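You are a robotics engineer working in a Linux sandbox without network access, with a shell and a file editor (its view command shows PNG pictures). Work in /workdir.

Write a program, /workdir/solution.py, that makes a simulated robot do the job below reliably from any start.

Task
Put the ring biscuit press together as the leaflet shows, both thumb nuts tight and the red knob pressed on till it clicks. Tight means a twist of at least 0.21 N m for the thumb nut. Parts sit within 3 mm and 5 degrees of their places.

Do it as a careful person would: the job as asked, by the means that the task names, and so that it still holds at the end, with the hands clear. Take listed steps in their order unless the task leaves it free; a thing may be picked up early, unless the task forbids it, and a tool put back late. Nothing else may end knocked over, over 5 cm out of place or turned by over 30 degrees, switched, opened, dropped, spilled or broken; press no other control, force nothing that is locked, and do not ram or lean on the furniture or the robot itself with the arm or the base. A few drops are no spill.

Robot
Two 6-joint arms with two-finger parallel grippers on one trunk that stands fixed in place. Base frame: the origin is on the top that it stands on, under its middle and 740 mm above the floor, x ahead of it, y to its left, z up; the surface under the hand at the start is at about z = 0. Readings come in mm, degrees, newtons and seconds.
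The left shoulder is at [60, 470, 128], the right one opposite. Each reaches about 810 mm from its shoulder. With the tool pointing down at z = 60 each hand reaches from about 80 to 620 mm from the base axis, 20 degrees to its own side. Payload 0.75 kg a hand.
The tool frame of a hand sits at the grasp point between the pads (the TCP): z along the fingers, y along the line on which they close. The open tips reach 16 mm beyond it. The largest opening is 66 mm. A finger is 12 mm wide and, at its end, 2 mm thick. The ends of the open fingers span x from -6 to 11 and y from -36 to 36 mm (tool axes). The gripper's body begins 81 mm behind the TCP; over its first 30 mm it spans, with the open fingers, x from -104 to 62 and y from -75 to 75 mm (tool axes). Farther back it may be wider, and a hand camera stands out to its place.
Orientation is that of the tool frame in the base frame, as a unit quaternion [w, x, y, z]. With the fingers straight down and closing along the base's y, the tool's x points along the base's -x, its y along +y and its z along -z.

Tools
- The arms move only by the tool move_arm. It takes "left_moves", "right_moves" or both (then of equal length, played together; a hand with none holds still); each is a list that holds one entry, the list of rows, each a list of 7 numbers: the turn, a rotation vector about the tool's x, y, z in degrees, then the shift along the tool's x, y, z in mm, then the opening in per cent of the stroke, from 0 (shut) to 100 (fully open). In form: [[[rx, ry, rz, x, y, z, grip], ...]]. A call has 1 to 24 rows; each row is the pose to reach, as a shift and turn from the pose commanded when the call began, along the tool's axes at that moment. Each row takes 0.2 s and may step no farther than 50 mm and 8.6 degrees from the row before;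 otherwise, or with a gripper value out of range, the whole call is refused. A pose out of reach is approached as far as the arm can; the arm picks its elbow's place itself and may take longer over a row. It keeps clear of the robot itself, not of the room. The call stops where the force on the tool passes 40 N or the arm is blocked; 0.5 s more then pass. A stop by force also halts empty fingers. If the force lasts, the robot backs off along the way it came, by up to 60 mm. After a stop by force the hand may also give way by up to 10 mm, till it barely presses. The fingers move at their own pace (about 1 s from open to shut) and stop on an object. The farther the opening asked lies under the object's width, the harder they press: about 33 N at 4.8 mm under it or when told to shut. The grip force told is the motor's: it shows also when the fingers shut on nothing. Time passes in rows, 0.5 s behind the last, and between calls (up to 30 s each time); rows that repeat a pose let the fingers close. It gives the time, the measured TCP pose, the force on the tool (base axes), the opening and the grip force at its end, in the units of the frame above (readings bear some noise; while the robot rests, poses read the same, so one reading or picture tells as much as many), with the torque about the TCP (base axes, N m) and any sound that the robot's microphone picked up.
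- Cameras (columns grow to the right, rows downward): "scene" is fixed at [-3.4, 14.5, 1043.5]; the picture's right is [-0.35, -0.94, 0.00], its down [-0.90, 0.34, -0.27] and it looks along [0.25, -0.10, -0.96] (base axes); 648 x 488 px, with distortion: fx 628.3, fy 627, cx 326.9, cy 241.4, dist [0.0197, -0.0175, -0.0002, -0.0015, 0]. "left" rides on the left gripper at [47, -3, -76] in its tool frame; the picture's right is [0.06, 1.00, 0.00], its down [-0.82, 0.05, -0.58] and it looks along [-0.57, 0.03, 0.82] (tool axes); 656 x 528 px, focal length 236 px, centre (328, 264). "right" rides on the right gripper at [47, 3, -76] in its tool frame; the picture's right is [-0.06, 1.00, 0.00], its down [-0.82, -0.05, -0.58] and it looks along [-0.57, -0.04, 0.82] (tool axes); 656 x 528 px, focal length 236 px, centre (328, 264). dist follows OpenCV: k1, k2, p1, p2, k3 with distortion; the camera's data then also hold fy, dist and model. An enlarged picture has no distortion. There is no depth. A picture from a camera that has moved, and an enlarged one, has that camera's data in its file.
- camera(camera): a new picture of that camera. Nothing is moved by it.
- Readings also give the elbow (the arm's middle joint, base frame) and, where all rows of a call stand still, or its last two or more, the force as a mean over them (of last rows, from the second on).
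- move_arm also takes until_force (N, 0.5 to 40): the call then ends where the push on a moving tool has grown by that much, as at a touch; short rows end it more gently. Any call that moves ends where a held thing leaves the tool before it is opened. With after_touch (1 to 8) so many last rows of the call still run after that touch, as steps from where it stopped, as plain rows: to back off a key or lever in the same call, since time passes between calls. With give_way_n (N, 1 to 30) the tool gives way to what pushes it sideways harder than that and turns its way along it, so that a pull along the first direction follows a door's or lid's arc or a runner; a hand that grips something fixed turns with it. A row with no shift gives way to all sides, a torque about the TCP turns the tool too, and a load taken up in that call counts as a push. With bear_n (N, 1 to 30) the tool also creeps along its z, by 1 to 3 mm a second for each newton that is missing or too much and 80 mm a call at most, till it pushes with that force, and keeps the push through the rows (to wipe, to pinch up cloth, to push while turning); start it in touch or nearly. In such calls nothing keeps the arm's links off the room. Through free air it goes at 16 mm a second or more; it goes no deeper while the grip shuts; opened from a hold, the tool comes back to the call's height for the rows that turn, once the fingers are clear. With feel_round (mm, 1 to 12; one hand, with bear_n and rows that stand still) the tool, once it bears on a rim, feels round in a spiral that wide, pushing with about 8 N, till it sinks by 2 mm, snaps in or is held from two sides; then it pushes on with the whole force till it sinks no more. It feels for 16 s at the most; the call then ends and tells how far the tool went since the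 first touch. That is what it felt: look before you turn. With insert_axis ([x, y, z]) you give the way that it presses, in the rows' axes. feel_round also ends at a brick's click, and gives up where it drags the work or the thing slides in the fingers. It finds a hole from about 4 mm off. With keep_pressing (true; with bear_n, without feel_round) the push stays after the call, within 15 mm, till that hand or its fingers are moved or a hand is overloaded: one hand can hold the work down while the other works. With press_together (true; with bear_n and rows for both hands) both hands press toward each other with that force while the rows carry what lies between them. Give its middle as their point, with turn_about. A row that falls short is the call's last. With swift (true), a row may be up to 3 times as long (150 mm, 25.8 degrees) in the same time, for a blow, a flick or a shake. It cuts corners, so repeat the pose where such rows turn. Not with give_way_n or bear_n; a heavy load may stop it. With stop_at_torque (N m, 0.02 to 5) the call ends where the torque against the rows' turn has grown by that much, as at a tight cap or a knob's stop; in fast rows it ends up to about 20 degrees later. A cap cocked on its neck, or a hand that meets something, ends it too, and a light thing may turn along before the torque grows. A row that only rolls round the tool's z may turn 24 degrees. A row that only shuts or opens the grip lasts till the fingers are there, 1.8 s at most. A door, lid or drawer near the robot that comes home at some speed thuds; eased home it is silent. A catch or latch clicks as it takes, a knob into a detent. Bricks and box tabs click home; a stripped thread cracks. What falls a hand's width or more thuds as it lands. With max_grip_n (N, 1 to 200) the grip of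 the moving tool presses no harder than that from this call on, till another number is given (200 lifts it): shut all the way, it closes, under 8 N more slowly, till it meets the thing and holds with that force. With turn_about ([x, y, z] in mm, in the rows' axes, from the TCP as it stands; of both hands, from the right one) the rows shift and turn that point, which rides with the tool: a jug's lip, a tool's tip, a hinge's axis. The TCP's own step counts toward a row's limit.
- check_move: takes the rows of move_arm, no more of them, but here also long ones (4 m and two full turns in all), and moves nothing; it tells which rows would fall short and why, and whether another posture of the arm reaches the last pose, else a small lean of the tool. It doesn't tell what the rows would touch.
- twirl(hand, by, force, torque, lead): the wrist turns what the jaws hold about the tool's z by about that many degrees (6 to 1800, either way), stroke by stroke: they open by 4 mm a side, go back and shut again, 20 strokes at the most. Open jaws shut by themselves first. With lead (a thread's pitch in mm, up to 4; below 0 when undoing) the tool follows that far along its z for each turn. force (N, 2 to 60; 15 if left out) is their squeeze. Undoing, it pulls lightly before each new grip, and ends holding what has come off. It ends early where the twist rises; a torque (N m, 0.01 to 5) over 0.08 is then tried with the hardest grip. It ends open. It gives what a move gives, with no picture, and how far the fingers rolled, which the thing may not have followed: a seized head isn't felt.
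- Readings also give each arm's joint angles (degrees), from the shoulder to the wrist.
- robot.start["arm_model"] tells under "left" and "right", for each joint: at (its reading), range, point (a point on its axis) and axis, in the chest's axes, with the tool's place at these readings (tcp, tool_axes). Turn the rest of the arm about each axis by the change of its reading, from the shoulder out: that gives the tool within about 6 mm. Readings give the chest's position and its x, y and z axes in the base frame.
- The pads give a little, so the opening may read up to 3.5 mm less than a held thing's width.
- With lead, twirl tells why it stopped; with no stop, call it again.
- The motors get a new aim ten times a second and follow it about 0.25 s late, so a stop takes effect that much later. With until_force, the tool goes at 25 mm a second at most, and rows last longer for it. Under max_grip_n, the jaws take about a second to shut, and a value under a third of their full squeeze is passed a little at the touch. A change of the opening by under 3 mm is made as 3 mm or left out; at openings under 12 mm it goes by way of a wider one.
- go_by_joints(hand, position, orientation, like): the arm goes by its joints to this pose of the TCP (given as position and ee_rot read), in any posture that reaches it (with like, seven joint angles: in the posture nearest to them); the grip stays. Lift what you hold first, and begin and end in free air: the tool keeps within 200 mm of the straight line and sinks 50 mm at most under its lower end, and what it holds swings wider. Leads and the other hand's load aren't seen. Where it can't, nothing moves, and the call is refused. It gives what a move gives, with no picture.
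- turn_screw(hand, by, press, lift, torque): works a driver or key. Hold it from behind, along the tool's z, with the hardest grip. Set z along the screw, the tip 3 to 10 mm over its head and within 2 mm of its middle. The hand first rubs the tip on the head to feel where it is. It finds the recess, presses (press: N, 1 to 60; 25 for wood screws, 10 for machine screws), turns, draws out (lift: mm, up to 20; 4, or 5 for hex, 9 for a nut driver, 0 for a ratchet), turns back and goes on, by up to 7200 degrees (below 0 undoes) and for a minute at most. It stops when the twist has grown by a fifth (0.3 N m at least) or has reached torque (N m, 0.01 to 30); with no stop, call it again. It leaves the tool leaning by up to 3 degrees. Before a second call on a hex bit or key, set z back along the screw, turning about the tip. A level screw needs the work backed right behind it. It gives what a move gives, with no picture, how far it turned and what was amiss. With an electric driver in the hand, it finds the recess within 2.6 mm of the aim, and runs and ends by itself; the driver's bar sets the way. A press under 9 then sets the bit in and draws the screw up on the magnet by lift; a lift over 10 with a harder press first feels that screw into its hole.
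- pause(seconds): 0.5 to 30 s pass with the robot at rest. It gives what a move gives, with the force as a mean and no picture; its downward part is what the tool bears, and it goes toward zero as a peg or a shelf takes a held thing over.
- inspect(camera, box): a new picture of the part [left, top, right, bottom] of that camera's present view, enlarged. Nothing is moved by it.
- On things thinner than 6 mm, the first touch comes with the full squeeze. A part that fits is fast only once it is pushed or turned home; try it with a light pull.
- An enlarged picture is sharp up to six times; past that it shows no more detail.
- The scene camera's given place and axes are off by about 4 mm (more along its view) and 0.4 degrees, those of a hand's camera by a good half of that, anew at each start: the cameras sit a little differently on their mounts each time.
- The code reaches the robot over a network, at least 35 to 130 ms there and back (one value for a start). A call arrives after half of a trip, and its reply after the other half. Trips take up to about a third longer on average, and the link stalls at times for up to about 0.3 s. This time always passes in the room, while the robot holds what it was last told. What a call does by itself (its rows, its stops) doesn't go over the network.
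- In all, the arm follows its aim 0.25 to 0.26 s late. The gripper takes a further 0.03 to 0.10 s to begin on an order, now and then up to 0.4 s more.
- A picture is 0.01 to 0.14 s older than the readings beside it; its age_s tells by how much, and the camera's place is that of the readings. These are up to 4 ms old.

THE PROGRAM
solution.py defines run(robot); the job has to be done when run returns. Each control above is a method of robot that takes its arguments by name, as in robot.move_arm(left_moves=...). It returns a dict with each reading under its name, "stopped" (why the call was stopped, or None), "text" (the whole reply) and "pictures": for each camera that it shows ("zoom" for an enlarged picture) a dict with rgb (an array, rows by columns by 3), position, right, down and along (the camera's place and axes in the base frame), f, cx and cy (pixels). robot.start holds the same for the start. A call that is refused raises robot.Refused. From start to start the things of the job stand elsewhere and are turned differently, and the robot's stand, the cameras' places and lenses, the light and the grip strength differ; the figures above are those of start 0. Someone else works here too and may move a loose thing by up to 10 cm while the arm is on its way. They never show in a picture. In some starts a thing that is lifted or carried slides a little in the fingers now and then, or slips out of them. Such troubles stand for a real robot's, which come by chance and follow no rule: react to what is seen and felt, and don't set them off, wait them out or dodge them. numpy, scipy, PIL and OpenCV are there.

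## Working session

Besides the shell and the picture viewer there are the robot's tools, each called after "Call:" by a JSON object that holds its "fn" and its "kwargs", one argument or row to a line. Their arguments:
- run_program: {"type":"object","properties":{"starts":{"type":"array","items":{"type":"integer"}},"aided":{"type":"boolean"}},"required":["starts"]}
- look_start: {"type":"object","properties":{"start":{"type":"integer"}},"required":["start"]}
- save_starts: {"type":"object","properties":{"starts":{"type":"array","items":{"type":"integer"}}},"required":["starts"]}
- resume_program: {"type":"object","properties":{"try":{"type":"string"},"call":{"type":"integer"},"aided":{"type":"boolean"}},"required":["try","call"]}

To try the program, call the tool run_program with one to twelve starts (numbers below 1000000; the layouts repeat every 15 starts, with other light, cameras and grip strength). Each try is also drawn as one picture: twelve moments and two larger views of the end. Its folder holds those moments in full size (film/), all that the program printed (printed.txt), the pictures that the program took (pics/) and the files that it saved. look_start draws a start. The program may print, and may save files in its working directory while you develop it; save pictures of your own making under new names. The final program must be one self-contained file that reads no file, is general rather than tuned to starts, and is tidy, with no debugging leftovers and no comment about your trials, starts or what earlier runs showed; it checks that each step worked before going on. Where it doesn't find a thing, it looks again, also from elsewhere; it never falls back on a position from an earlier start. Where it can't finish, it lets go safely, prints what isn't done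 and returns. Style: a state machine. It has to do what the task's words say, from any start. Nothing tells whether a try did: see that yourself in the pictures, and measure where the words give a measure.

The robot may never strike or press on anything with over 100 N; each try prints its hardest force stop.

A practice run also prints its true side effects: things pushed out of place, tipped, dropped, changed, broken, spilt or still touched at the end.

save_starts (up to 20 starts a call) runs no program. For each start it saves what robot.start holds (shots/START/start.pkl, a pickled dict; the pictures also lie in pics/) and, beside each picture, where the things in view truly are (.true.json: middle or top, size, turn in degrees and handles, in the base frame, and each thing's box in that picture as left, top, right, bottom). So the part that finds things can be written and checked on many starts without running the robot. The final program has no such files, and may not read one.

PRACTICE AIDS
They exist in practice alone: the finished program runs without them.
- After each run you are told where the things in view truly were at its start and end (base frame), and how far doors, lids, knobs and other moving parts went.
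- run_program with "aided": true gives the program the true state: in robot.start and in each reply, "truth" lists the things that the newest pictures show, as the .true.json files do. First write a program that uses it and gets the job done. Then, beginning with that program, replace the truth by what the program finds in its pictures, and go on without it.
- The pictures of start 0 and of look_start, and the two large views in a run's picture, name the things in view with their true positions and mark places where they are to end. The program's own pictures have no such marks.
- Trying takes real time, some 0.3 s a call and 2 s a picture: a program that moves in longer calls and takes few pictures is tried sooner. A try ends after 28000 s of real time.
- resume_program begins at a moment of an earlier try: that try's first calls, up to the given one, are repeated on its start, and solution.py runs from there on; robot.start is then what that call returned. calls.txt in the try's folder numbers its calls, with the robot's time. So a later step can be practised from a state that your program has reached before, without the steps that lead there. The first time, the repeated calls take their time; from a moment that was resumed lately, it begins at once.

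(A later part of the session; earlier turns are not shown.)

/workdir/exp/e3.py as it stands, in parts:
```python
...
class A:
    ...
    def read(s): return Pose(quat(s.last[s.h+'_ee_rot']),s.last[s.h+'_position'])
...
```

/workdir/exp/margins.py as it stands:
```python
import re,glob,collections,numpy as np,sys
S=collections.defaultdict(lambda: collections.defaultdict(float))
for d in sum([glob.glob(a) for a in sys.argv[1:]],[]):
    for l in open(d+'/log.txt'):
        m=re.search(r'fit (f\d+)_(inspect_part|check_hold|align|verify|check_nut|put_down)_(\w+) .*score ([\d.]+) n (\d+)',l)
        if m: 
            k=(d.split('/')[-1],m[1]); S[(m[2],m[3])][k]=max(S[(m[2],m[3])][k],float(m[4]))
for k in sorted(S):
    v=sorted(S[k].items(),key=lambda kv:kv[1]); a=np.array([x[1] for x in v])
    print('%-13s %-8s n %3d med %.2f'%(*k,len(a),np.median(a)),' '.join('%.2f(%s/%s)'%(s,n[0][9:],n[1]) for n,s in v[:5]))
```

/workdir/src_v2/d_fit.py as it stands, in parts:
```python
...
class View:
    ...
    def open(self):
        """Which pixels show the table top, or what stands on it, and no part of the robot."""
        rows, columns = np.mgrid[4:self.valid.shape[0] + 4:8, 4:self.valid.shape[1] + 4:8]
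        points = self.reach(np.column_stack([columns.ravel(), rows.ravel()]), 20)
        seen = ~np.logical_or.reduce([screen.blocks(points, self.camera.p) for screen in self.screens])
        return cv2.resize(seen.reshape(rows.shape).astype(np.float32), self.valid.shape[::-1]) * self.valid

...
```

```bash
cd /workdir && for n in 111 116 118; do grep "find \(leaflet\|bridge\|die\|barrel\)" runs/036_start$n/log.txt | cut -c1-120; echo; done; python exp/margins.py 'runs/036*' | cut -c1-150; grep -h -A12 "STATE reach_nut" runs/036_start11[0158]/log.txt | grep "move" | head -40 | cut -c1-150
```

```text
[16 13s 37]   find leaflet leaflet [ 740. -394.  133.] tilt 0 q 0.40 g 3.4 scene
[16 13s 58]   find bridge bridge [267. 441.  13.] tilt 5 q 0.85 g 10.5 scene
[16 13s 118]   find die die [ 234. -320.   15.] tilt 1 q 0.46 g 2.4 right
[16 13s 199]   find barrel barrel [ 400. -105.   52.] tilt 0 q 0.62 g 4.7 right
[102 220s 698]   find die die [ 235. -320.   16.] tilt 2 q 0.48 g 1.4 right
[127 266s 802]   find barrel barrel [ 400. -106.   52.] tilt 0 q 0.68 g 2.9 right
[266 514s 1375]   find bridge bridge [268. 439.  13.] tilt 8 q 0.65 g 2.8 left

[21 14s 68]   find leaflet leaflet [522.   8. 134.] tilt 0 q 0.72 g 14.1 left
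[21 14s 255]   find bridge bridge [266. 377.  12.] tilt 5 q 0.66 g 4.3 left
[21 14s 452]   find die die [ 178. -353.   25.] tilt 22 q 0.62 g 3.5 left
[21 14s 555]   find barrel barrel [ 348. -206.   53.] tilt 5 q 0.61 g 4.9 left
[106 220s 960]   find die die [ 178. -362.   19.] tilt 18 q 0.54 g 1.4 right
[130 265s 1061]   find barrel barrel [ 350. -208.   52.] tilt 0 q 0.64 g 2.4 right
[279 526s 1659]   find bridge bridge [265. 366.  12.] tilt 0 q 0.40 g 0.9 left

[24 13s 68]   find leaflet leaflet [574.  48. 127.] tilt 1 q 0.52 g 10.9 scene
[24 13s 222]   find bridge bridge [316. 305.  13.] tilt 1 q 0.85 g 9.4 scene
[24 13s 428]   find die die [ 234. -316.   16.] tilt 2 q 0.62 g 4.3 scene
[24 13s 549]   find barrel barrel [460. -72.  43.] tilt 52 q 0.77 g 4.4 right
[128 239s 988]   find die die [ 233. -317.   15.] tilt 1 q 0.51 g 1.6 right
[151 276s 1080]   find barrel barrel [458. -73.  43.] tilt 49 q 0.71 g 2.0 right

align         barrel   n  11 med 0.73 0.67(116/f035) 0.67(110/f041) 0.70(119/f037) 0.72(115/f037) 0.73(117/f037)
align         bridge   n  14 med 0.72 0.59(117/f067) 0.62(121/f069) 0.64(115/f067) 0.69(119/f069) 0.70(116/f066)
align         cup      n  12 med 0.70 0.63(119/f023) 0.63(110/f027) 0.68(117/f023) 0.70(118/f023) 0.70(116/f021)
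align         die      n  11 med 0.70 0.62(110/f034) 0.65(117/f030) 0.67(119/f030) 0.67(116/f028) 0.69(115/f030)
align         dish     n  12 med 0.82 0.77(119/f007) 0.78(110/f013) 0.80(115/f007) 0.80(112/f017) 0.81(117/f007)
align         knob     n  12 med 0.68 0.61(117/f094) 0.62(120/f100) 0.62(110/f097) 0.64(116/f095) 0.67(119/f096)
align         nut      n  24 med 0.83 0.72(111/f072) 0.75(121/f086) 0.76(117/f084) 0.78(118/f074) 0.79(116/f073)
align         plunger  n  11 med 0.70 0.67(115/f044) 0.68(119/f044) 0.69(117/f044) 0.69(122/f046) 0.70(121/f042)
align         sleeve   n  36 med 0.78 0.62(119/f060) 0.63(119/f058) 0.64(110/f055) 0.66(115/f060) 0.67(117/f053)
align         stand    n 316 med 0.73 0.00(122/f071) 0.00(121/f069) 0.00(115/f067) 0.00(124/f075) 0.58(110/f063)
align         yoke     n  15 med 0.67 0.59(119/f014) 0.63(117/f014) 0.63(117/f016) 0.63(116/f014) 0.65(118/f016)
check_hold    barrel   n  11 med 0.76 0.69(110/f040) 0.71(118/f036) 0.72(117/f036) 0.75(121/f034) 0.75(116/f034)
check_hold    bridge   n  11 med 0.85 0.78(118/f066) 0.80(119/f066) 0.81(117/f066) 0.82(115/f066) 0.83(116/f065)
check_hold    cup      n  12 med 0.73 0.61(122/f020) 0.61(121/f020) 0.72(115/f020) 0.72(110/f026) 0.73(119/f022)
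check_hold    die      n  11 med 0.65 0.59(110/f033) 0.62(115/f029) 0.62(124/f029) 0.63(119/f029) 0.63(116/f027)
check_hold    dish     n  12 med 0.74 0.68(110/f012) 0.70(119/f006) 0.71(117/f006) 0.72(124/f006) 0.74(122/f006)
check_hold    knob     n  12 med 0.80 0.62(119/f095) 0.73(110/f096) 0.75(118/f096) 0.76(122/f101) 0.78(122/f097)
check_hold    nut      n  23 med 0.68 0.62(111/f081) 0.65(111/f071) 0.65(115/f075) 0.66(122/f087) 0.66(118/f073)
check_hold    plunger  n  12 med 0.77 0.68(121/f041) 0.73(115/f043) 0.74(119/f043) 0.74(120/f006) 0.75(110/f047)
check_hold    sleeve   n  22 med 0.83 0.80(124/f056) 0.81(117/f059) 0.81(118/f050) 0.81(115/f050) 0.81(110/f061)
check_hold    yoke     n  11 med 0.73 0.68(115/f013) 0.69(121/f013) 0.71(118/f013) 0.72(119/f013) 0.72(116/f013)
check_nut     nut      n  22 med 0.74 0.62(110/f081) 0.68(120/f095) 0.68(110/f091) 0.70(117/f089) 0.70(115/f096)
check_nut     stand    n  44 med 0.73 0.58(115/f097) 0.59(122/f084) 0.60(119/f082) 0.60(120/f096) 0.61(110/f092)
inspect_part  barrel   n  15 med 0.68 0.45(124/f038) 0.46(124/f036) 0.53(110/f039) 0.55(124/f035) 0.57(124/f039)
inspect_part  bridge   n  12 med 0.82 0.74(116/f063) 0.75(116/f064) 0.77(120/f067) 0.77(111/f063) 0.78(115/f065)
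inspect_part  cup      n  12 med 0.70 0.61(119/f021) 0.61(110/f025) 0.65(120/f023) 0.66(122/f019) 0.67(124/f021)
inspect_part  die      n  11 med 0.66 0.59(115/f028) 0.60(110/f032) 0.61(119/f028) 0.61(111/f026) 0.62(116/f026)
inspect_part  dish     n  14 med 0.77 0.64(110/f011) 0.65(110/f005) 0.68(119/f005) 0.68(112/f015) 0.72(117/f005)
inspect_part  knob     n  19 med 0.78 0.21(115/f099) 0.30(118/f092) 0.65(119/f094) 0.70(110/f094) 0.71(110/f095)
inspect_part  nut      n  24 med 0.61 0.28(115/f089) 0.55(120/f076) 0.57(118/f072) 0.57(110/f084) 0.58(111/f080)
inspect_part  plunger  n  12 med 0.81 0.70(121/f040) 0.71(115/f042) 0.75(110/f046) 0.78(119/f042) 0.79(120/f005)
inspect_part  sleeve   n  22 med 0.86 0.84(120/f058) 0.84(124/f055) 0.85(118/f049) 0.85(118/f056) 0.85(116/f054)
inspect_part  yoke     n  12 med 0.78 0.32(112/f022) 0.67(119/f012) 0.75(120/f016) 0.76(124/f012) 0.77(121/f012)
put_down      cup      n   1 med 0.66 0.66(122/f021)
put_down      knob     n   1 med 0.70 0.70(122/f098)
put_down      nut      n   1 med 0.66 0.66(115/f086)
put_down      plunger  n   1 med 0.85 0.85(120/f007)
verify        barrel   n  11 med 0.67 0.62(115/f039) 0.63(116/f037) 0.65(117/f039) 0.66(118/f039) 0.67(119/f039)
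verify        bridge   n  11 med 0.73 0.67(110/f071) 0.70(116/f068) 0.72(117/f069) 0.73(122/f073) 0.73(119/f071)
verify        cup      n  11 med 0.74 0.64(110/f029) 0.68(119/f025) 0.72(117/f025) 0.72(116/f023) 0.73(111/f023)
verify        die      n  11 med 0.65 0.61(111/f030) 0.61(110/f036) 0.63(117/f032) 0.64(119/f032) 0.64(115/f032)
verify        dish     n  12 med 0.83 0.77(112/f019) 0.79(110/f015) 0.81(117/f009) 0.81(119/f009) 0.82(122/f009)
verify        knob     n  11 med 0.70 0.61(110/f099) 0.68(117/f096) 0.68(122/f104) 0.69(120/f102) 0.69(111/f094)
verify        nut      n  22 med 0.80 0.65(121/f088) 0.70(110/f078) 0.73(117/f076) 0.75(122/f090) 0.75(118/f076)
verify        plunger  n  11 med 0.74 0.63(110/f050) 0.67(119/f046) 0.70(118/f046) 0.72(115/f046) 0.73(122/f048)
verify        sleeve   n  22 med 0.81 0.71(116/f060) 0.74(110/f057) 0.74(110/f064) 0.75(119/f062) 0.77(115/f062)
verify        stand    n 266 med 0.73 0.51(122/f059) 0.57(110/f079) 0.58(110/f036) 0.58(110/f044) 0.58(110/f089)
verify        yoke     n  11 med 0.81 0.74(110/f022) 0.80(116/f016) 0.80(115/f016) 0.80(124/f018) 0.81(119/f018)
[325 598s 1816]    move l 18 to [300.1    6.71 227.58] err [0.89 0.16 4.86] [-0.39 -0.39  0.05] F [-0.5  1.2  0.4] w 38.9
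[327 600s 1820]    move l 1 to [300.1    6.71 227.58] err [-0.25  1.11  5.39] [-0.35 -0.16 -0.07] F [-3.3  7.6 -4.1] w 38.9
[328 601s 1821]    move l 1 to [300.1    6.71 227.58] err [ 0.67 -0.85 -4.85] [0.39 0.09 0.33] F [-0.3  0.7  1.2] w 38.9
[329 602s 1823]    move l 1 to [300.1    6.71 227.58] err [-0.3  -0.46 -5.07] [ 0.32  0.19 -0.04] F [ 2.1 -3.7 -0.1] w 38.9
[330 608s 1830]    move r 23 to [ 309.73 -133.4   318.29] err [ 1.13 -2.41  4.58] [ 0.86  0.15 -0.6 ] F [3.9 3.8 3.2] w 18.6
[331 609s 1832]    move l 3 to [307.03   7.62 201.5 ] err [-1.91  1.47 -6.02] [ 0.7   0.37 -0.18] F [  4.8 -10.5   4.1] w 38.9
[332 610s 1833]    move l 1 to [307.03   7.62 201.5 ] err [-1.3   1.89 -3.3 ] [0.67 0.25 0.08] F [-3.6  7.8 -3.5] w 38.9
[333 611s 1834]    move l 1 to [307.03   7.62 201.5 ] err [-0.49 -0.11  0.06] [-0.11  0.1  -0.02] F [-3.2  7.9 -3.8] w 38.9
[411 760s 2100]    move l 21 to [306.12 131.62 228.5 ] err [-1.76 -0.92 -0.41] [-0.11  0.35 -0.4 ] F [-3.3  4.5 -3. ] w 38.9
[413 766s 2107]    move r 20 to [394.69 -16.39 263.02] err [ 2.44 -0.97 -0.14] [ 0.1  -0.02 -0.03] F [-9.1 -4.8 -3. ] w 18.6
[414 767s 2108]    move l 3 to [306.12 131.62 201.5 ] err [ 1.47 -0.16 -0.72] [ 0.31 -0.16  0.32] F [ 4.5 -5.   2.7] w 38.9
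[321 613s 1595]    move l 21 to [308.8  126.98 228.5 ] err [ 0.05 -1.23  0.23] [0.04 0.2  0.05] F [-5.7  5.5 -3.8] w 38.4
[324 623s 1610]    move r 36 to [392.19 -12.26 265.29] err [ 4.81 -2.91  4.65] [ 0.85  0.1  -0.67] F [-8.1 -6.6 -1.7] w 18.6
[325 624s 1613]    move l 3 to [308.8  126.98 201.5 ] err [ 0.31 -0.21 -1.58] [0.28 0.08 0.04] F [ 5.9 -7.1  3. ] w 38.4
[377 752s 1893]    move l 14 to [301.65   2.07 227.58] err [ 1.18 -0.42  4.79] [-0.17 -0.36  0.14] F [-2.4  6.3 -3. ] w 38.8
[379 753s 1897]    move l 1 to [301.65   2.07 227.58] err [ 0.38 -2.01 -0.44] [-0.35  0.02  0.22] F [  6.3 -13.3   6.8] w 38.8
[380 759s 1903]    move r 21 to [ 311.17 -127.7   316.95] err [ 2.35 -2.67  5.77] [ 0.95 -0.66 -0.46] F [4.8 3.4 3.7] w 18.6
[381 760s 1904]    move l 3 to [308.58   2.98 201.5 ] err [-1.69 -0.65  0.07] [-0.35  0.04  0.01] F [  5.6 -12.4   4.6] w 38.8
[384 767s 1916]    move l 1 to [308.58   2.98 201.03] err [0.11 1.61 4.5 ] [-0.69 -0.44  0.18] F [ 0.8 -1.7  2.3] w 38.2
[385 768s 1917]    move l 1 to [308.58   2.98 201.03] err [0.17 0.05 2.37] [-0.43 -0.2  -0.12] F [-4.3  9.4 -4. ] w 38.2
[343 628s 1803]    move l 23 to [318.69 118.39 228.5 ] err [-0.07 -0.8  -0.25] [0.13 0.09 0.09] F [-2.   3.   0.5] w 38.4
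[346 637s 1814]    move r 36 to [404.38 -23.9  263.63] err [ 3.81 -2.59  4.72] [ 0.84 -0.33 -0.34] F [-7.2 -5.2 -2.4] w 18.6
[347 638s 1816]    move l 3 to [318.69 118.39 201.5 ] err [-0.36 -0.85 -1.47] [-0.05 -0.04  0.12] F [ 3.3 -6.2  1.9] w 38.4
[419 824s 2190]    move l 16 to [290.04 419.74 290.52] err [-1.28  1.75  3.29] [-0.78 -0.6  -0.23] F [ 2.8 -0.3  1.6] w 35.3
[421 832s 2196]    move r 26 to [320.14 -11.12 227.58] err [ 5.85 -0.44  2.56] [ 0.54 -0.87 -0.67] F [-4.1 -4.9 -3. ] w 37.5
[423 833s 2199]    move r 1 to [320.14 -11.12 227.58] err [ 1.34 -0.47  0.08] [ 0.06 -0.14 -0.09] F [6.1 9.6 3.7] w 37.5
[424 837s 2202]    move l 12 to [398.22 133.24 290.  ] err [ 1.46 -3.82 -5.53] [1.09 0.42 0.5 ] F [-7.   4.2 -2.5] w 35.3
[425 838s 2203]    move r 3 to [315.89  -5.58 201.5 ] err [ 0.52  0.23 -2.59] [-0.18  0.33  0.03] F [7.7 9.8 3.2] w 37.5
[426 839s 2204]    move r 1 to [315.89  -5.58 201.5 ] err [ 0.42  0.23 -2.49] [-0.18  0.34 -0.02] F [6.7 9.1 4.1] w 37.5
[427 840s 2206]    move r 1 to [315.89  -5.58 201.5 ] err [-0.08  0.52 -2.3 ] [-0.18  0.34 -0.02] F [ 6.8 10.   3.7] w 37.5
[338 586s 1782]    move l 22 to [292.51  89.96 228.5 ] err [-0.78 -0.71  2.06] [-0.57  0.07 -0.12] F [-4.5  5.9 -4.5] w 38.4
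[340 587s 1787]    move l 1 to [292.51  89.96 228.5 ] err [ 1.05 -0.06  1.02] [ 0.05 -0.25 -0.1 ] F [0.  0.7 0.8] w 38.4
[341 593s 1793]    move r 22 to [370.83 -43.14 292.27] err [ 2.23 -1.56  1.93] [-0.    0.2   0.02] F [-8.2 -5.1 -3.3] w 18.7
[342 594s 1795]    move l 3 to [292.51  89.96 201.5 ] err [ 0.49 -0.39 -3.99] [0.73 0.17 0.05] F [ 4.1 -6.7  3.9] w 38.4
[343 595s 1797]    move l 1 to [292.51  89.96 201.5 ] err [ 0.46 -0.39 -4.29] [ 0.67  0.27 -0.11] F [ 4.6 -6.8  3.5] w 38.4
[344 596s 1798]    move l 1 to [292.51  89.96 201.5 ] err [-0.12 -0.7  -1.9 ] [0.16 0.21 0.3 ] F [ 4.3 -6.8  1.4] w 38.4
[397 716s 2039]    move l 13 to [399.89  47.82 226.35] err [-0.04 -1.47  5.29] [-0.36 -0.27  0.12] F [-6.2  9.9 -4.5] w 38.4
[399 717s 2043]    move l 1 to [399.89  47.82 226.35] err [ 0.86 -2.   -2.05] [-0.41 -0.03 -0.24] F [  6.4 -10.5   4.4] w 38.4
[400 718s 2044]    move l 1 to [399.89  47.82 226.35] err [ 0.47 -0.67  3.76] [-0.66 -0.28 -0.05] F [-2.4  4.  -4.2] w 38.4
[401 719s 2045]    move l 1 to [399.89  47.82 226.35] err [-0.15  1.54 -2.37] [ 0.37  0.05 -0.08] F [ 3.  -5.3  3.5] w 38.4
```

```bash
cd /workdir && cat build.sh && ./build.sh && wc -l solution.py && awk 'length>120' solution.py | head && python3 -c "import ast;ast.parse(open('solution.py').read())" && grep -n -i -E "open\(|pickle|imwrite|truth|debug|TODO|start [0-9]|trial" solution.py | head -20
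```

```text
#!/bin/bash
# ./build.sh            -> final solution.py ; ./build.sh dev [extra files] -> with logging
cd /workdir
if [ "$1" = dev ]; then shift; cat src/[a-x]_*.py src/y_dev.py "$@" exp/trace.py > solution.py
else cat src/[a-x]_*.py src/z_run.py > solution.py; fi
python -m py_compile solution.py
2538 solution.py
1457:    trials = [stops for _, stops in pairs]
1459:        a, b = trials[random.integers(len(pairs))]
1462:        trials.append([a, chain(arm.shoulder, np.clip(middle, JOINT_LOW, JOINT_HIGH))[0], b])
1463:    for stops in trials:
```

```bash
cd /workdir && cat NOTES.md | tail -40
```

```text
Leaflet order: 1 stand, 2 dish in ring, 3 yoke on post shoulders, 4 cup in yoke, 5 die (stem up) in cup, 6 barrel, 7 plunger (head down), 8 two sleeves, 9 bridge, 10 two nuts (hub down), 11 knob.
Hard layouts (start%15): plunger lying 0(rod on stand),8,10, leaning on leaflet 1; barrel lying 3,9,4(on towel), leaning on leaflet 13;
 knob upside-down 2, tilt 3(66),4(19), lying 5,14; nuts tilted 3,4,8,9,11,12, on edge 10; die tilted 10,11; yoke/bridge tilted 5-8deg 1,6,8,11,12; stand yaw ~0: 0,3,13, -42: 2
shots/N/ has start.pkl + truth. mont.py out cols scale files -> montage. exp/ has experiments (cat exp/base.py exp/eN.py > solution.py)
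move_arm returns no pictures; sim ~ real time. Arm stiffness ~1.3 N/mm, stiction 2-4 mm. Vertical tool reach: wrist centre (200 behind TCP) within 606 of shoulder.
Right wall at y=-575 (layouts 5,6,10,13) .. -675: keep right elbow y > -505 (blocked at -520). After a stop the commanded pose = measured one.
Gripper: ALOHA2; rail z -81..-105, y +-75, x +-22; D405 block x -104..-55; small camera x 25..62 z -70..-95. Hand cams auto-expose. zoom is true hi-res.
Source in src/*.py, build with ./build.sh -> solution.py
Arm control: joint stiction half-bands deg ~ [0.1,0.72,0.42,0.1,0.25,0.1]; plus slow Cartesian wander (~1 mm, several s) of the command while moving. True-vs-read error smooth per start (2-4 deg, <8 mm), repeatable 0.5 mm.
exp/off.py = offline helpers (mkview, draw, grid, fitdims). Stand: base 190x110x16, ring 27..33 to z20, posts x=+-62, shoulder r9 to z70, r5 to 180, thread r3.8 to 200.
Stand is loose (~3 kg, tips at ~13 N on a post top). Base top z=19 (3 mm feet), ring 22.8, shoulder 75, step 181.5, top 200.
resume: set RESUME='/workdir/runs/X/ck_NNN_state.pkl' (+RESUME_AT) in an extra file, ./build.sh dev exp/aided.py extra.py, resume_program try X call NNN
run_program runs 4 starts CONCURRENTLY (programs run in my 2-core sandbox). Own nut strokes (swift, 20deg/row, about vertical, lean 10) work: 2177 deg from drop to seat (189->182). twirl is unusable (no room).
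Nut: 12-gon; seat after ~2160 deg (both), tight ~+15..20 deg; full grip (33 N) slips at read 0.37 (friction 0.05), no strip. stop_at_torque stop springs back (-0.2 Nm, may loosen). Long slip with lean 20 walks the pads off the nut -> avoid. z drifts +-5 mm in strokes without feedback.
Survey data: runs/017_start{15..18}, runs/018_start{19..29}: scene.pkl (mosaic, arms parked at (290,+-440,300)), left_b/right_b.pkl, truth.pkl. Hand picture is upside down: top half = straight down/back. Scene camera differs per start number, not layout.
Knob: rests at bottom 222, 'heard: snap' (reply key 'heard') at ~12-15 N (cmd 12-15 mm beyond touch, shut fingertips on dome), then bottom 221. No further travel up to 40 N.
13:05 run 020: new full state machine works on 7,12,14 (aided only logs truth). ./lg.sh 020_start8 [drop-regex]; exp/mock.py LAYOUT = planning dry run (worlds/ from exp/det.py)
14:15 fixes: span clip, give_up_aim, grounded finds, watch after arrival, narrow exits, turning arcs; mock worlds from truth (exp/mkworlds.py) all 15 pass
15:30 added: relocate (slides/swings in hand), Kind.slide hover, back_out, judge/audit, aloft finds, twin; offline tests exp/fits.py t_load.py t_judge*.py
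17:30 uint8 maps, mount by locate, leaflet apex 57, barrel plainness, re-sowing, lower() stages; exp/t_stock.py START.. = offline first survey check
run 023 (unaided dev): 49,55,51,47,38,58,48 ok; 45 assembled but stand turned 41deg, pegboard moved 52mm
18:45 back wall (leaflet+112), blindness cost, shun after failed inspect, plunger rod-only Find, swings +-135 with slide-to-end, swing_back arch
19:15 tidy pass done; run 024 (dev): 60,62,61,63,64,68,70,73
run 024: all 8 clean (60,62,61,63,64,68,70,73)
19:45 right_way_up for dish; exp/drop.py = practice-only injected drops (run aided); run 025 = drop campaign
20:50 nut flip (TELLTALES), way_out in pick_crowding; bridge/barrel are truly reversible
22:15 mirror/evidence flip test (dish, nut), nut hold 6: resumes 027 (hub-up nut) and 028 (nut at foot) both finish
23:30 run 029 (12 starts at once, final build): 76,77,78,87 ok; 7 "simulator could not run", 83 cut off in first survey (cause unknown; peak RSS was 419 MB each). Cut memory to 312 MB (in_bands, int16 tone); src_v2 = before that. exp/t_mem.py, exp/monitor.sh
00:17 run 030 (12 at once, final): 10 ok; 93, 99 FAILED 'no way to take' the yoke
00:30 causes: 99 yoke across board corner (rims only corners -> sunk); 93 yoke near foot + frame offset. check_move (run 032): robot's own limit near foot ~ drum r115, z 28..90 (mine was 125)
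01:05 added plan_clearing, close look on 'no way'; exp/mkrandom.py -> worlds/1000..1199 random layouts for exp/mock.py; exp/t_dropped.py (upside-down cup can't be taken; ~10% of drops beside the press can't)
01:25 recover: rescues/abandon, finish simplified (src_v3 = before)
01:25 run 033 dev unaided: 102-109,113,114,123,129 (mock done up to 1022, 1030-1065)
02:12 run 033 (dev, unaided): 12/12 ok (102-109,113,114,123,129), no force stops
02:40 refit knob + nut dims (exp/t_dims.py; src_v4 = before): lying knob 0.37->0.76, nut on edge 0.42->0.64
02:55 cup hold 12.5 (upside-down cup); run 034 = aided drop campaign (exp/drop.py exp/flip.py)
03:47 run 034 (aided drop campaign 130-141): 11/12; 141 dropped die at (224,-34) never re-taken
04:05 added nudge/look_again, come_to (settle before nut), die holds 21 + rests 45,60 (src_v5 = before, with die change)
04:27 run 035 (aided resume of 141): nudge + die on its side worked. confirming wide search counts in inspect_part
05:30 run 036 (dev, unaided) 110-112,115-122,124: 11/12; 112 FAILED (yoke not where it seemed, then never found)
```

```bash
cd /workdir && (python3 -m pyflakes solution.py 2>&1 | head; sed -n 1,60p solution.py; echo ...; cat src/z_run.py; grep -n "#" solution.py | wc -l; grep -n -i -E "#.*(run |tried|earlier|layout|start|seen in|showed|practice)" solution.py | head -20)
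```

```text
python3.13: No module named pyflakes
"""Put the ring biscuit press together.

Every thing is known by its shape and colour and is found by fitting its edges in the pictures. The stand is the
common reference: each picture of it from a hand tells where that hand truly is. The state machine, Job, is at the end.
Lengths are in mm and angles in degrees.
"""
from collections import Counter
from contextlib import suppress
from functools import cached_property, lru_cache, partial
from itertools import islice, product

import cv2
import numpy as np
from scipy.spatial import ConvexHull
from scipy.spatial.transform import Rotation

X, Y, Z = np.eye(3)
TURNS = np.arange(0, 360, 15.0)
SKEW = np.array([np.cross(np.eye(3), axis).ravel() for axis in (X, Y, Z)])


# ---------------------------------------------------------------- geometry

def unit(v):
    v = np.asarray(v, float)
    return v / np.maximum(norm(v), 1e-12)[..., None]


def norm(v):
    return np.sqrt(np.einsum('...i,...i', v, v))


def rot(vector):
    """Rotation matrix of a rotation vector in degrees; a stack of vectors gives a stack of matrices."""
    vector = np.radians(np.asarray(vector, float))
    if vector.ndim == 1:
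        return cv2.Rodrigues(vector)[0]
    turn = norm(vector)[:, None, None] + 1e-12
    skew = (vector @ SKEW).reshape(-1, 3, 3) / turn
    return np.eye(3) + np.sin(turn) * skew + (1 - np.cos(turn)) * skew @ skew


def about(axis, degrees):
    return rot(np.multiply.outer(degrees, axis))


def rotvec(R):
    return np.degrees(Rotation.from_matrix(R).as_rotvec())


def angle(a, b):
    return np.degrees(np.arccos(np.clip(np.sum(unit(a) * unit(b), -1), -1, 1)))


def swing(a, b):
    """The smallest rotation that takes direction a to direction b."""
    axis = np.cross(unit(a), unit(b))
    if norm(axis) < 1e-9:
        axis = np.cross(a, X if abs(unit(a)[0]) < 0.9 else Y)
    return about(unit(axis), angle(a, b))
...
def run(robot):
    Job(robot).run()
22
```

```bash
cd /workdir && cat src/x_job.py | head -420
```

```text
# ---------------------------------------------------------------- the job

STOCK = [('leaflet', 1), ('board', 2), ('knob', 1), ('cup', 1), ('yoke', 1), ('bridge', 1), ('dish', 1), ('plunger', 1),
         ('sleeve', 2), ('die', 1), ('nut', 2), ('barrel', 1)]
STATIONS = np.array([(x, y * side, 20) for x, y in ((300, 250), (470, 280), (140, 170), (280, 480), (400, 40))
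                     for side in (1, -1)])
RECEIVERS = {'cup': 'yoke', 'die': 'cup', 'barrel': 'cup', 'plunger': 'barrel', 'bridge': 'plunger', 'knob': 'plunger'}
SEEN = 0.42  # the least share of the stand's edges that has to agree with a picture
FREE_TURN = NUT_TRAVEL / PITCH * 360 + 60  # how far a nut runs before it can meet the bridge
TIGHT = 0.21 + 0.07  # N m: the twist that is asked for, and the wrist's friction on top of it
PATIENCE = 6  # troubles at one step
FAULTS = (Trouble, ValueError, IndexError, np.linalg.LinAlgError, cv2.error)


class Job:
    """The state machine. Each state is a method that returns the next one."""

    def __init__(self, robot):
        self.rig, self.world = Rig(robot), World()
        self.done, self.troubles, self.shunned, self.stations = [], Counter(), [], []
        self.step, self.picks, self.turned, self.looked_again = LEAFLET_ORDER[0], Counter(), Counter(), set()
        self.arm = self.grip = self.target = self.turning = self.awkward = None
        self.fall, self.gates, self.attempts, self.twists, self.rescues = 0.0, [], 0, [], 0

    def run(self):
        state = self.rise
        while state:
            try:
                state = state()
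            except FAULTS as trouble:
                print('Trouble at the %s: %s' % (self.step[0], trouble))
                self.troubles[self.step] += 1
                state = self.recover if self.troubles[self.step] <= PATIENCE + 4 else self.finish

    # ------------------------------------------------------------ moving and looking

    def go(self, arm, pose):
        """Move a hand by a clear way; if there is none, the other hand makes way first."""
        try:
            path = route(self.world, arm, pose)
        except Trouble:
            self.park(self.rig.other(arm))
            path = route(self.world, arm, pose)
        arm.drive(path)

    def park(self, arm):
        side = np.sign(arm.shoulder[1])
        pose = Pose(tool_rotation(-80 * side, 20), (290, 420 * side, 300))
        if max(arm.pose.gap(pose)) > 25:
            arm.drive(route(self.world, arm, pose))

    def park_both(self):
        """Park the higher hand first; a hand that finds no way out is first drawn back and up a little."""
        for arm in sorted(self.rig.arms, key=lambda arm: -arm.pose.p[2]):
            try:
                self.park(arm)
            except Trouble:
                arm.line(arm.pose.shifted(30 * Z - 30 * arm.pose.axis))
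        for arm in self.rig.arms:
            self.park(arm)

    def is_clear(self, arm, busy):
        return self.world.slack(arm, Pose.join([arm.pose]), OPEN, balls=busy)[0] > 2

    def make_room(self, poses):
        """Park the idle hand if it is where the working hand is to go."""
        idle = self.rig.other(self.arm)
        if not self.is_clear(idle, space_of(self.arm, Pose.join(poses))):
            self.park(idle)

    def come_to(self, pose, onward):
        """Bring the working hand exactly to a pose by the press, with room for the poses that it takes from there."""
        self.make_room([pose, *onward])
        self.go(self.arm, pose)
        self.anchor(self.arm, self.rig.snap(self.arm))
        self.arm.settle(pose, within=2.5)

    def watch(self, point, poses):
        """Bring the idle hand to where it sees a point from the side, clear of poses that the working hand takes."""
        idle, tool = self.rig.other(self.arm), self.arm.pose
        busy, ahead = space_of(self.arm, Pose.join([tool, *poses])), unit(flat(tool.axis - 0.3 * tool.R[:, 0]))

        def cost_of(sights):
            return 4 * (unit(flat(sights)) @ ahead) ** 2 + ((angle(sights, -Z) - 65) / 20) ** 2

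        camera = self.rig.camera(idle)
        across, down, depth = camera.local(point)
        in_view = 0 < depth < 400 and -0.9 < down / depth < -0.2 and abs(across / depth) < 0.6
        if not (in_view and cost_of(point - camera.p) < 1.5 and self.is_clear(idle, busy)):
            with suppress(Trouble):
                idle.drive(route(self.world, idle, plan_look(self.world, idle, point, 270, cost_of, busy)))

    def anchor(self, arm, view, others=()):
        """Learn from the press in a picture where the hand's camera truly was; tells whether it could."""
        press = self.world.press
        doubt = arm.model.expected(arm.q, press[0].middle)
        for leeway in (0, within((12, 12, 1), (0.3, 0.3, 4))):
            fit = locate([view], press, [*others, *self.world.loose], doubt + leeway)
            if fit.score > SEEN and fit.count > 60:
                arm.model.learn(arm.q, fit)
                view.camera, view.screens = self.rig.camera(arm), self.rig.screens(arm)
                return True
        return False

    def press_views(self, points, others=()):
        """Pictures round some points from the hands that see the press, and from one whose load hides it."""
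        marks = np.vstack([self.world.stand.pose([(-POST_X, 0, 190), (POST_X, 0, 190), (0, 0, 30)]), points])
        arms = sorted(self.rig.arms, key=lambda arm: arm is not self.arm)
        views = [self.rig.snap(arm, None if arm is self.arm else marks, 20) for arm in arms]
        anchored = [self.anchor(arm, view, others) for arm, view in zip(arms, views)]
        if not any(anchored):
            raise Trouble('the stand is not seen')
        return [view for arm, view, sure in zip(arms, views, anchored) if sure or arm.held]

    # ------------------------------------------------------------ states: finding the things

    def rise(self):
        for arm in self.rig.arms:
            way = Z + unit(flat(arm.shoulder - arm.pose.p))
            arm.line(arm.pose.shifted(way * max(300 - arm.pose.p[2], 0)), pace=25)
        return self.survey

    def survey(self):
        """Look over the table from the scene's camera and from both hands, parked at its sides."""
        rig, world = self.rig, self.world
        if self.troubles[self.step] > PATIENCE:
            return self.finish
        self.arm, self.rescues = None, 0
        self.park_both()
        scene = rig.overview()
        hands = [rig.snap(arm, box((60, 560), np.sign(arm.shoulder[1]) * np.array([-60, 440]), (0, 60)), grain=0.85)
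                 for arm in rig.arms]
        if not self.find_stand([scene]) and not world.stand and not self.find_stand(hands):
            self.stations = self.stations or list(STATIONS)
            for arm in rig.arms:
                x, y, _ = self.stations.pop(0)
                self.go(arm, Pose(tool_rotation(0, 10), (x, np.sign(y) * np.clip(abs(y), 200, 420), 340)))
            if not self.find_stand([rig.overview()]):
                raise Trouble('the stand is not found')
            return self.survey
        for arm, view in zip(rig.arms, hands):
            if not self.anchor(arm, view):
                self.look_at(arm, world.stand.middle)
        self.take_stock([scene, *hands])
        self.stations = [ghost.middle for ghost in world.ghosts[-1:]] + list(STATIONS)
        return self.audit if self.picks else self.search

    def audit(self):
        """See whether trouble has unseated the last part, or has left the next one on the press."""
        world, name = self.world, self.step[0]
        if self.done and not self.turned[self.done[-1]]:
            last = self.done[-1]
            part = world.placed.pop(last)
            if not self.judge(last, part.pose):
                world.placed[last] = part
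            if last not in world.placed:
                self.done.pop()
        if self.turned[self.step] < 360 and (world.placed.pop(self.step, None) or self.missing(name)):
            self.judge(self.step, seat_goal(world, self.step).poses[0])
        return self.search

    def find_stand(self, views):
        """Find the stand, and let what is on it follow if it has been moved."""
        world, found = self.world, None
        if world.stand:
            fit = locate(views, world.press, world.loose, within((15, 15, 2), (0.3, 0.3, 5)))
            found = Find(views[0], world.stand, World(), fit) if fit.score > SEEN else None
        if not found:
            found = find(views, 'stand', World())
            if not found or found.quality < 0.3:
                return False
        pose = found.grounded(world).pose
        world.stand = world.stand or Body('stand', pose)
        if world.stand.pose.R[:, 0] @ pose.R[:, 0] < 0:
            pose = pose @ Pose(about(Z, 180))
        if max(world.stand.pose.gap(pose)) > 3:
            motion = pose @ world.stand.pose.inv()
            for body in world.press:
                body.pose = motion @ body.pose
        return True

    def look_at(self, arm, point):
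        """Look down on a place from well above it."""
        pose = plan_look(self.world, arm, point, 360, lambda sights: ((angle(sights, -Z) - 25) / 20) ** 2,
                         space_of(self.rig.other(arm)))
        self.go(arm, pose)
        view = self.rig.snap(arm, point[None], 220, grain=0.85)
        self.anchor(arm, view)
        return view

    def missing(self, kind):
        return dict(STOCK)[kind] - sum(body.kind == kind for body in self.world.bodies)

    def take_stock(self, views):
        """Forget the things that the pictures do not bear out, and search them for those that are missing."""
        world = self.world
        for kind, _ in STOCK:
            store = world.loose if kind in KINDS else world.others
            for body in [body for body in store if body.kind == kind]:
                store.remove(body)
                found = weigh(views, body, world, within((5, 5, 3), 3 if kind in KINDS else (0.4, 0.4, 2)))
                if found.gain > -0.5:
                    store.append(found.grounded(world) if found.quality > 0.55 else body)
        for kind, _ in STOCK:
            for _ in range(self.missing(kind)):
                found = find(views, kind, world)
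                if not found or found.gain < 0.6:
                    break
                (world.loose if kind in KINDS else world.others).append(found.grounded(world))

    def search(self):
        """As long as a thing is missing, look from one more place."""
        if not any(self.missing(kind) for kind, _ in STOCK) or not self.stations:
            return self.choose
        point = self.stations.pop(0)
        arm = min(self.rig.arms, key=lambda arm: norm(arm.shoulder - point))
        with suppress(Trouble):
            self.park(self.rig.other(arm))
            view = self.look_at(arm, point)
            self.take_stock([view, self.rig.overview()])
        return self.search

    # ------------------------------------------------------------ states: taking a part

    def choose(self):
        """Take up the leaflet's next step: plan to bring its part, or first to put down what hinders that."""
        world, arms = self.world, self.rig.arms
        if len(self.done) == len(LEAFLET_ORDER):
            return self.finish
        self.step = LEAFLET_ORDER[len(self.done)]
        name, goal = self.step[0], seat_goal(world, self.step)
        if self.step in world.placed:
            return {'nut': self.reach_nut, 'knob': self.press_knob}.get(name, self.tick_off)
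        parts = [body for body in world.loose if body.kind == name]
        parts.sort(key=lambda body: norm(body.middle - goal.poses.p[0]))
        self.picks[self.step] += 1
        if not parts or self.picks[self.step] > 14:
            raise Trouble('it is not found, or not to be had')
        plans = [partial(plan_aside, part=body) for body in world.loose if body.kind != name and world.on_stand(body)]
        plans += [partial(plan, part=part, goal=goal) for plan in (plan_grip, plan_aside) for part in parts]
        plans += [partial(plan_clearing, part=parts[0])]
        self.grip = next(filter(None, (plan(world, arms, shunned=self.shunned) for plan in plans)), None)
        if not self.grip:
            print('No way to take the %s is seen.' % name)
            self.awkward = parts[0]
            return self.nudge if self.step in self.looked_again else self.look_again
        self.arm = self.grip.arm
        return self.reach

    def look_again(self):
        """Look afresh, from close by, for a part that no hand can take."""
        self.looked_again.add(self.step)
        self.world.loose.remove(self.awkward)
        self.stations.insert(0, self.awkward.middle)
        return self.search

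    def nudge(self):
        """Push a part that no hand can take out into the open, and go back the same way."""
        push = plan_nudge(self.world, self.rig.arms, self.awkward)
        self.world.ghosts.append(self.awkward)
        if not push:
            return self.look_again
        arm, before, start, end = push
        self.arm, arm.opening = arm, 0
        self.come_to(before, [start, end])
        if not arm.line(start, pace=9, free=False) and norm(arm.pose.p - start.p) < 6:
            arm.line(end, pace=5, free=False)
            arm.line(start, free=False)
        arm.line(before, free=False)
        self.world.loose.remove(self.awkward)
        return self.recover

    def tick_off(self):
        self.done.append(self.step)
        self.shunned = []
        return self.choose

    def reach(self):
        """Bring the open hand before the part."""
        arm, grip = self.arm, self.grip
        before = grip.pick.shifted(-APPROACH * grip.pick.axis)
        self.make_room([before, grip.pick])
        arm.opening = gape(grip.part.kind, 16)
        self.shunned.append(grip.pick)
        self.go(arm, before)
        self.shunned.pop()
        return self.inspect_part

    def inspect_part(self):
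        """See the part from close by, since it may lie otherwise than it seemed, or have been moved."""
        arm, grip, world, part = self.arm, self.grip, self.world, self.grip.part
        whole, close = self.rig.snap(arm), self.rig.snap(arm, corners(part), 15)
        world.loose.remove(part)
        found = weigh([close], part, world, within((8, 8, 4), 5))
        if found.quality < 0.75:
            other = find([whole], part.kind, world, part.middle, 140)
            if other and alike(other.body, found.body):
                found.quality = max(found.quality, other.quality)
            elif other:
                other = weigh([self.rig.snap(arm, corners(other.body), 15)], other.body, world, within((3, 3, 4), 5))
                found = max(found, other, key=lambda each: each.gain - 1e3 * (each.quality < 0.35))
        if found.quality < 0.35:
            world.ghosts.append(part)
            self.shunned.append(grip.pick)
            raise Trouble('the %s is not where it seemed to be' % part.kind)
        old, part.pose = part.at(part.pose), twin(found.body, part)
        world.loose.append(part)
        tilt = angle(old.pose.axis, part.pose.axis)
        if KINDS[part.kind].plate:
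            motion = part.pose @ old.pose.inv()
        else:
            motion = Pose().turned(swing(old.pose.axis, part.pose.axis), old.middle).shifted(part.middle - old.middle)
        grip.pick = motion @ grip.pick
        rise = sunk(part, world) * Z
        if tilt > 12 or old.pose.gap(motion @ old.pose)[1] > 12 or norm(part.middle - old.middle) > 22 \
                or not np.isfinite(pick_crowding(world, arm, part, grip.pick.shifted(rise + Z))):
            part.pose = part.pose.shifted(rise)
            return self.choose
        return self.grasp

    def grasp(self):
        arm, grip, world, part = self.arm, self.grip, self.world, self.grip.part
        self.shunned.append(grip.pick)
        arm.settle(grip.pick.shifted(-25 * grip.pick.axis), within=3.5)
        arm.line(grip.pick.shifted(-3 * grip.pick.axis), pace=9)
        arm.line(grip.pick)
        arm.grip(0)
        if not arm.spans(part.kind):
            arm.grip(gape(part.kind, 16))
            arm.line(grip.pick.shifted(-APPROACH * grip.pick.axis))
            raise Trouble('the fingers did not close on the %s' % part.kind)
        planned = arm.pose.inv() @ grip.pick
        arm.held = part.at((planned @ grip.in_hand).shifted(-Y * planned(PAD)[1]))
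        world.loose.remove(part)
        if part.kind == 'sleeve' and abs(part.pose.axis[2]) > 0.99 and 48 < part.middle[2] < 56:
            world.others.append(Body('peg', Pose(p=flat(part.middle) + 6 * Z)))
        return self.lift

    def lift(self):
        """Lift the part straight up, off the posts if it is on them."""
        arm, load = self.arm, self.arm.load
        kind, height = KINDS[load.kind], APPROACH
        if self.world.on_stand(load) and load.pose.p[2] > kind.seat - 5:
            height = max(height, kind.seat + kind.gates[0] + HOVER - load.pose.p[2])
        if arm.line(arm.pose.shifted(Z * height)) or not arm.holding:
            raise Trouble('the %s did not come up' % load.kind)
        return self.check_hold

    def check_hold(self):
        """See how the part sits in the fingers before it is carried."""
        self.see_load()
        self.attempts = 0
        return self.carry

    def see_load(self, views=None):
        """Fit the held part in pictures. It may have slid down between the pads, or swung about them."""
        arm, others = self.arm, self.world.bodies
        views = views or [self.rig.snap(arm, np.vstack([corners(arm.load), corners(arm.load) - 20 * Z]), 15)]
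        tool, across, load = arm.pose, arm.pose.R[:, 1], arm.load
        pads = tool([(3, side * arm.width / 2, z) for side in (1, -1) for z in (-8, 3, 14)])
        slides = [Pose(p=slide * (across * across[2] - Z)) for slide in range(7, 50, 7)]
        slides = [slide for slide in slides if load.moved(slide).distance(pads).min() < 7]
        fit = locate(views, [load], others, within(2.5, 5), tool(PAD))
        fit = relocate(views, load, others, within((4, 2, 4), (3, 7, 3), tool.R), slides, fit)
        swings = [Pose().turned(about(across, turn), tool(PAD)) for turn in range(-135, 136, 15)]
        to_end = load.pose.local(tool(PAD))[2] + 4 - load.shape.high[2]
        for slide in (0, to_end) if KINDS[load.kind].slide else (0,):
            if fit.score < 0.55:
                guesses = [swung @ Pose(p=slide * load.pose.axis) for swung in swings]
                fit = relocate(views, load, others, within((7, 2, 7), (4, 9, 4), tool.R), guesses, fit)
        if fit.score < 0.36:
            raise Trouble('the %s is not seen in the hand' % load.kind)
        arm.held = load.moved(tool.inv() @ fit.motion)

    # ------------------------------------------------------------ states: putting it in place

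    def tool_for(self, height, offset=0 * Z):
        """The tool's pose that holds the part at a height over its target."""
        return self.target.shifted(Z * height + offset) @ self.arm.held.pose.inv()

    def height(self):
        return self.arm.load.pose.p[2] - self.target.p[2]

    def dangles(self):
        """Whether a long part has slid so far that it hangs by its very end."""
        held = self.arm.held
        return KINDS[held.kind].slide > 0 and held.pose.local(PAD)[2] > held.shape.high[2] - 2

    def carry(self):
        """Bring the part over its place. If it is held lower than planned, it may be let go a little early."""
        arm, goal, kind = self.arm, self.grip.goal, KINDS[self.arm.held.kind]
        for early in (0, 3):
            hold = arm.held.pose.inv().shifted(early * Z)
            put = plan_put(self.world, arm, arm.load, goal, hold)
            if put:
                break
        if not put or (goal.seat and self.dangles()):
            return self.set_aside
        self.target = put[0]
        self.fall = put_crowding(self.world, arm, arm.load, goal, self.target, hold)[1]
        tops = self.tool_for(goal.heights[-1] + 3).shifted(np.outer([1, 0.5, 0], goal.seat * kind.slide * Z))
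        highest = next((top for top in tops if np.isfinite(posture_cost(arm, top))), tops[-1])
        lowest = self.tool_for(self.fall)
        way = [lowest, highest, lowest.shifted(-45 * lowest.axis)]
        self.make_room(way)
        self.go(arm, highest)
        if not goal.seat:
            return self.put_down
        self.watch(self.target.p + Z * goal.heights[-1], way)
        self.gates = kind.gates
        return self.align

    def set_aside(self):
        """Find a place on the table for the part as it is held; failing that, take it back to where it was."""
        arm, grip = self.arm, self.grip
        for goal in table_goals(self.world, arm.load):
            if plan_put(self.world, arm, arm.load, goal, arm.held.pose.inv()):
                grip.goal = goal
                return self.carry
        self.target = resting(arm.held.moved(grip.pick), self.world)
```

```bash
cd /workdir && cp solution.py final_037.py && md5sum solution.py && ps aux --sort=-rss | head -5 && free -m
```

```text
3a1cbfd2646672396cb5c9305e04a21b  solution.py
USER       PID %CPU %MEM    VSZ   RSS TTY      STAT START   TIME COMMAND
root         1  1.3  0.3  71300 16032 ?        S<Ll Dec25  17:08 /process_api --firecracker-init --addr 0.0.0.0:2024 --max-ws-buffer-size 32768 --block-local-connections --log-vsock-port 5002 --control-vsock-port 5001 --listen-vsock-port 2024 --tcp-readiness-only --auth-required
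agent     3192 50.0  0.1   7112  4220 ?        R    05:40   0:00 ps aux --sort=-rss
agent      449  0.0  0.0   6208  3668 ?        Ss   Dec25   0:05 bash /dev/fd/3
               total        used        free      shared  buff/cache   available
Mem:            3984         405        3224          13         637        3578
Swap:              0           0           0
```

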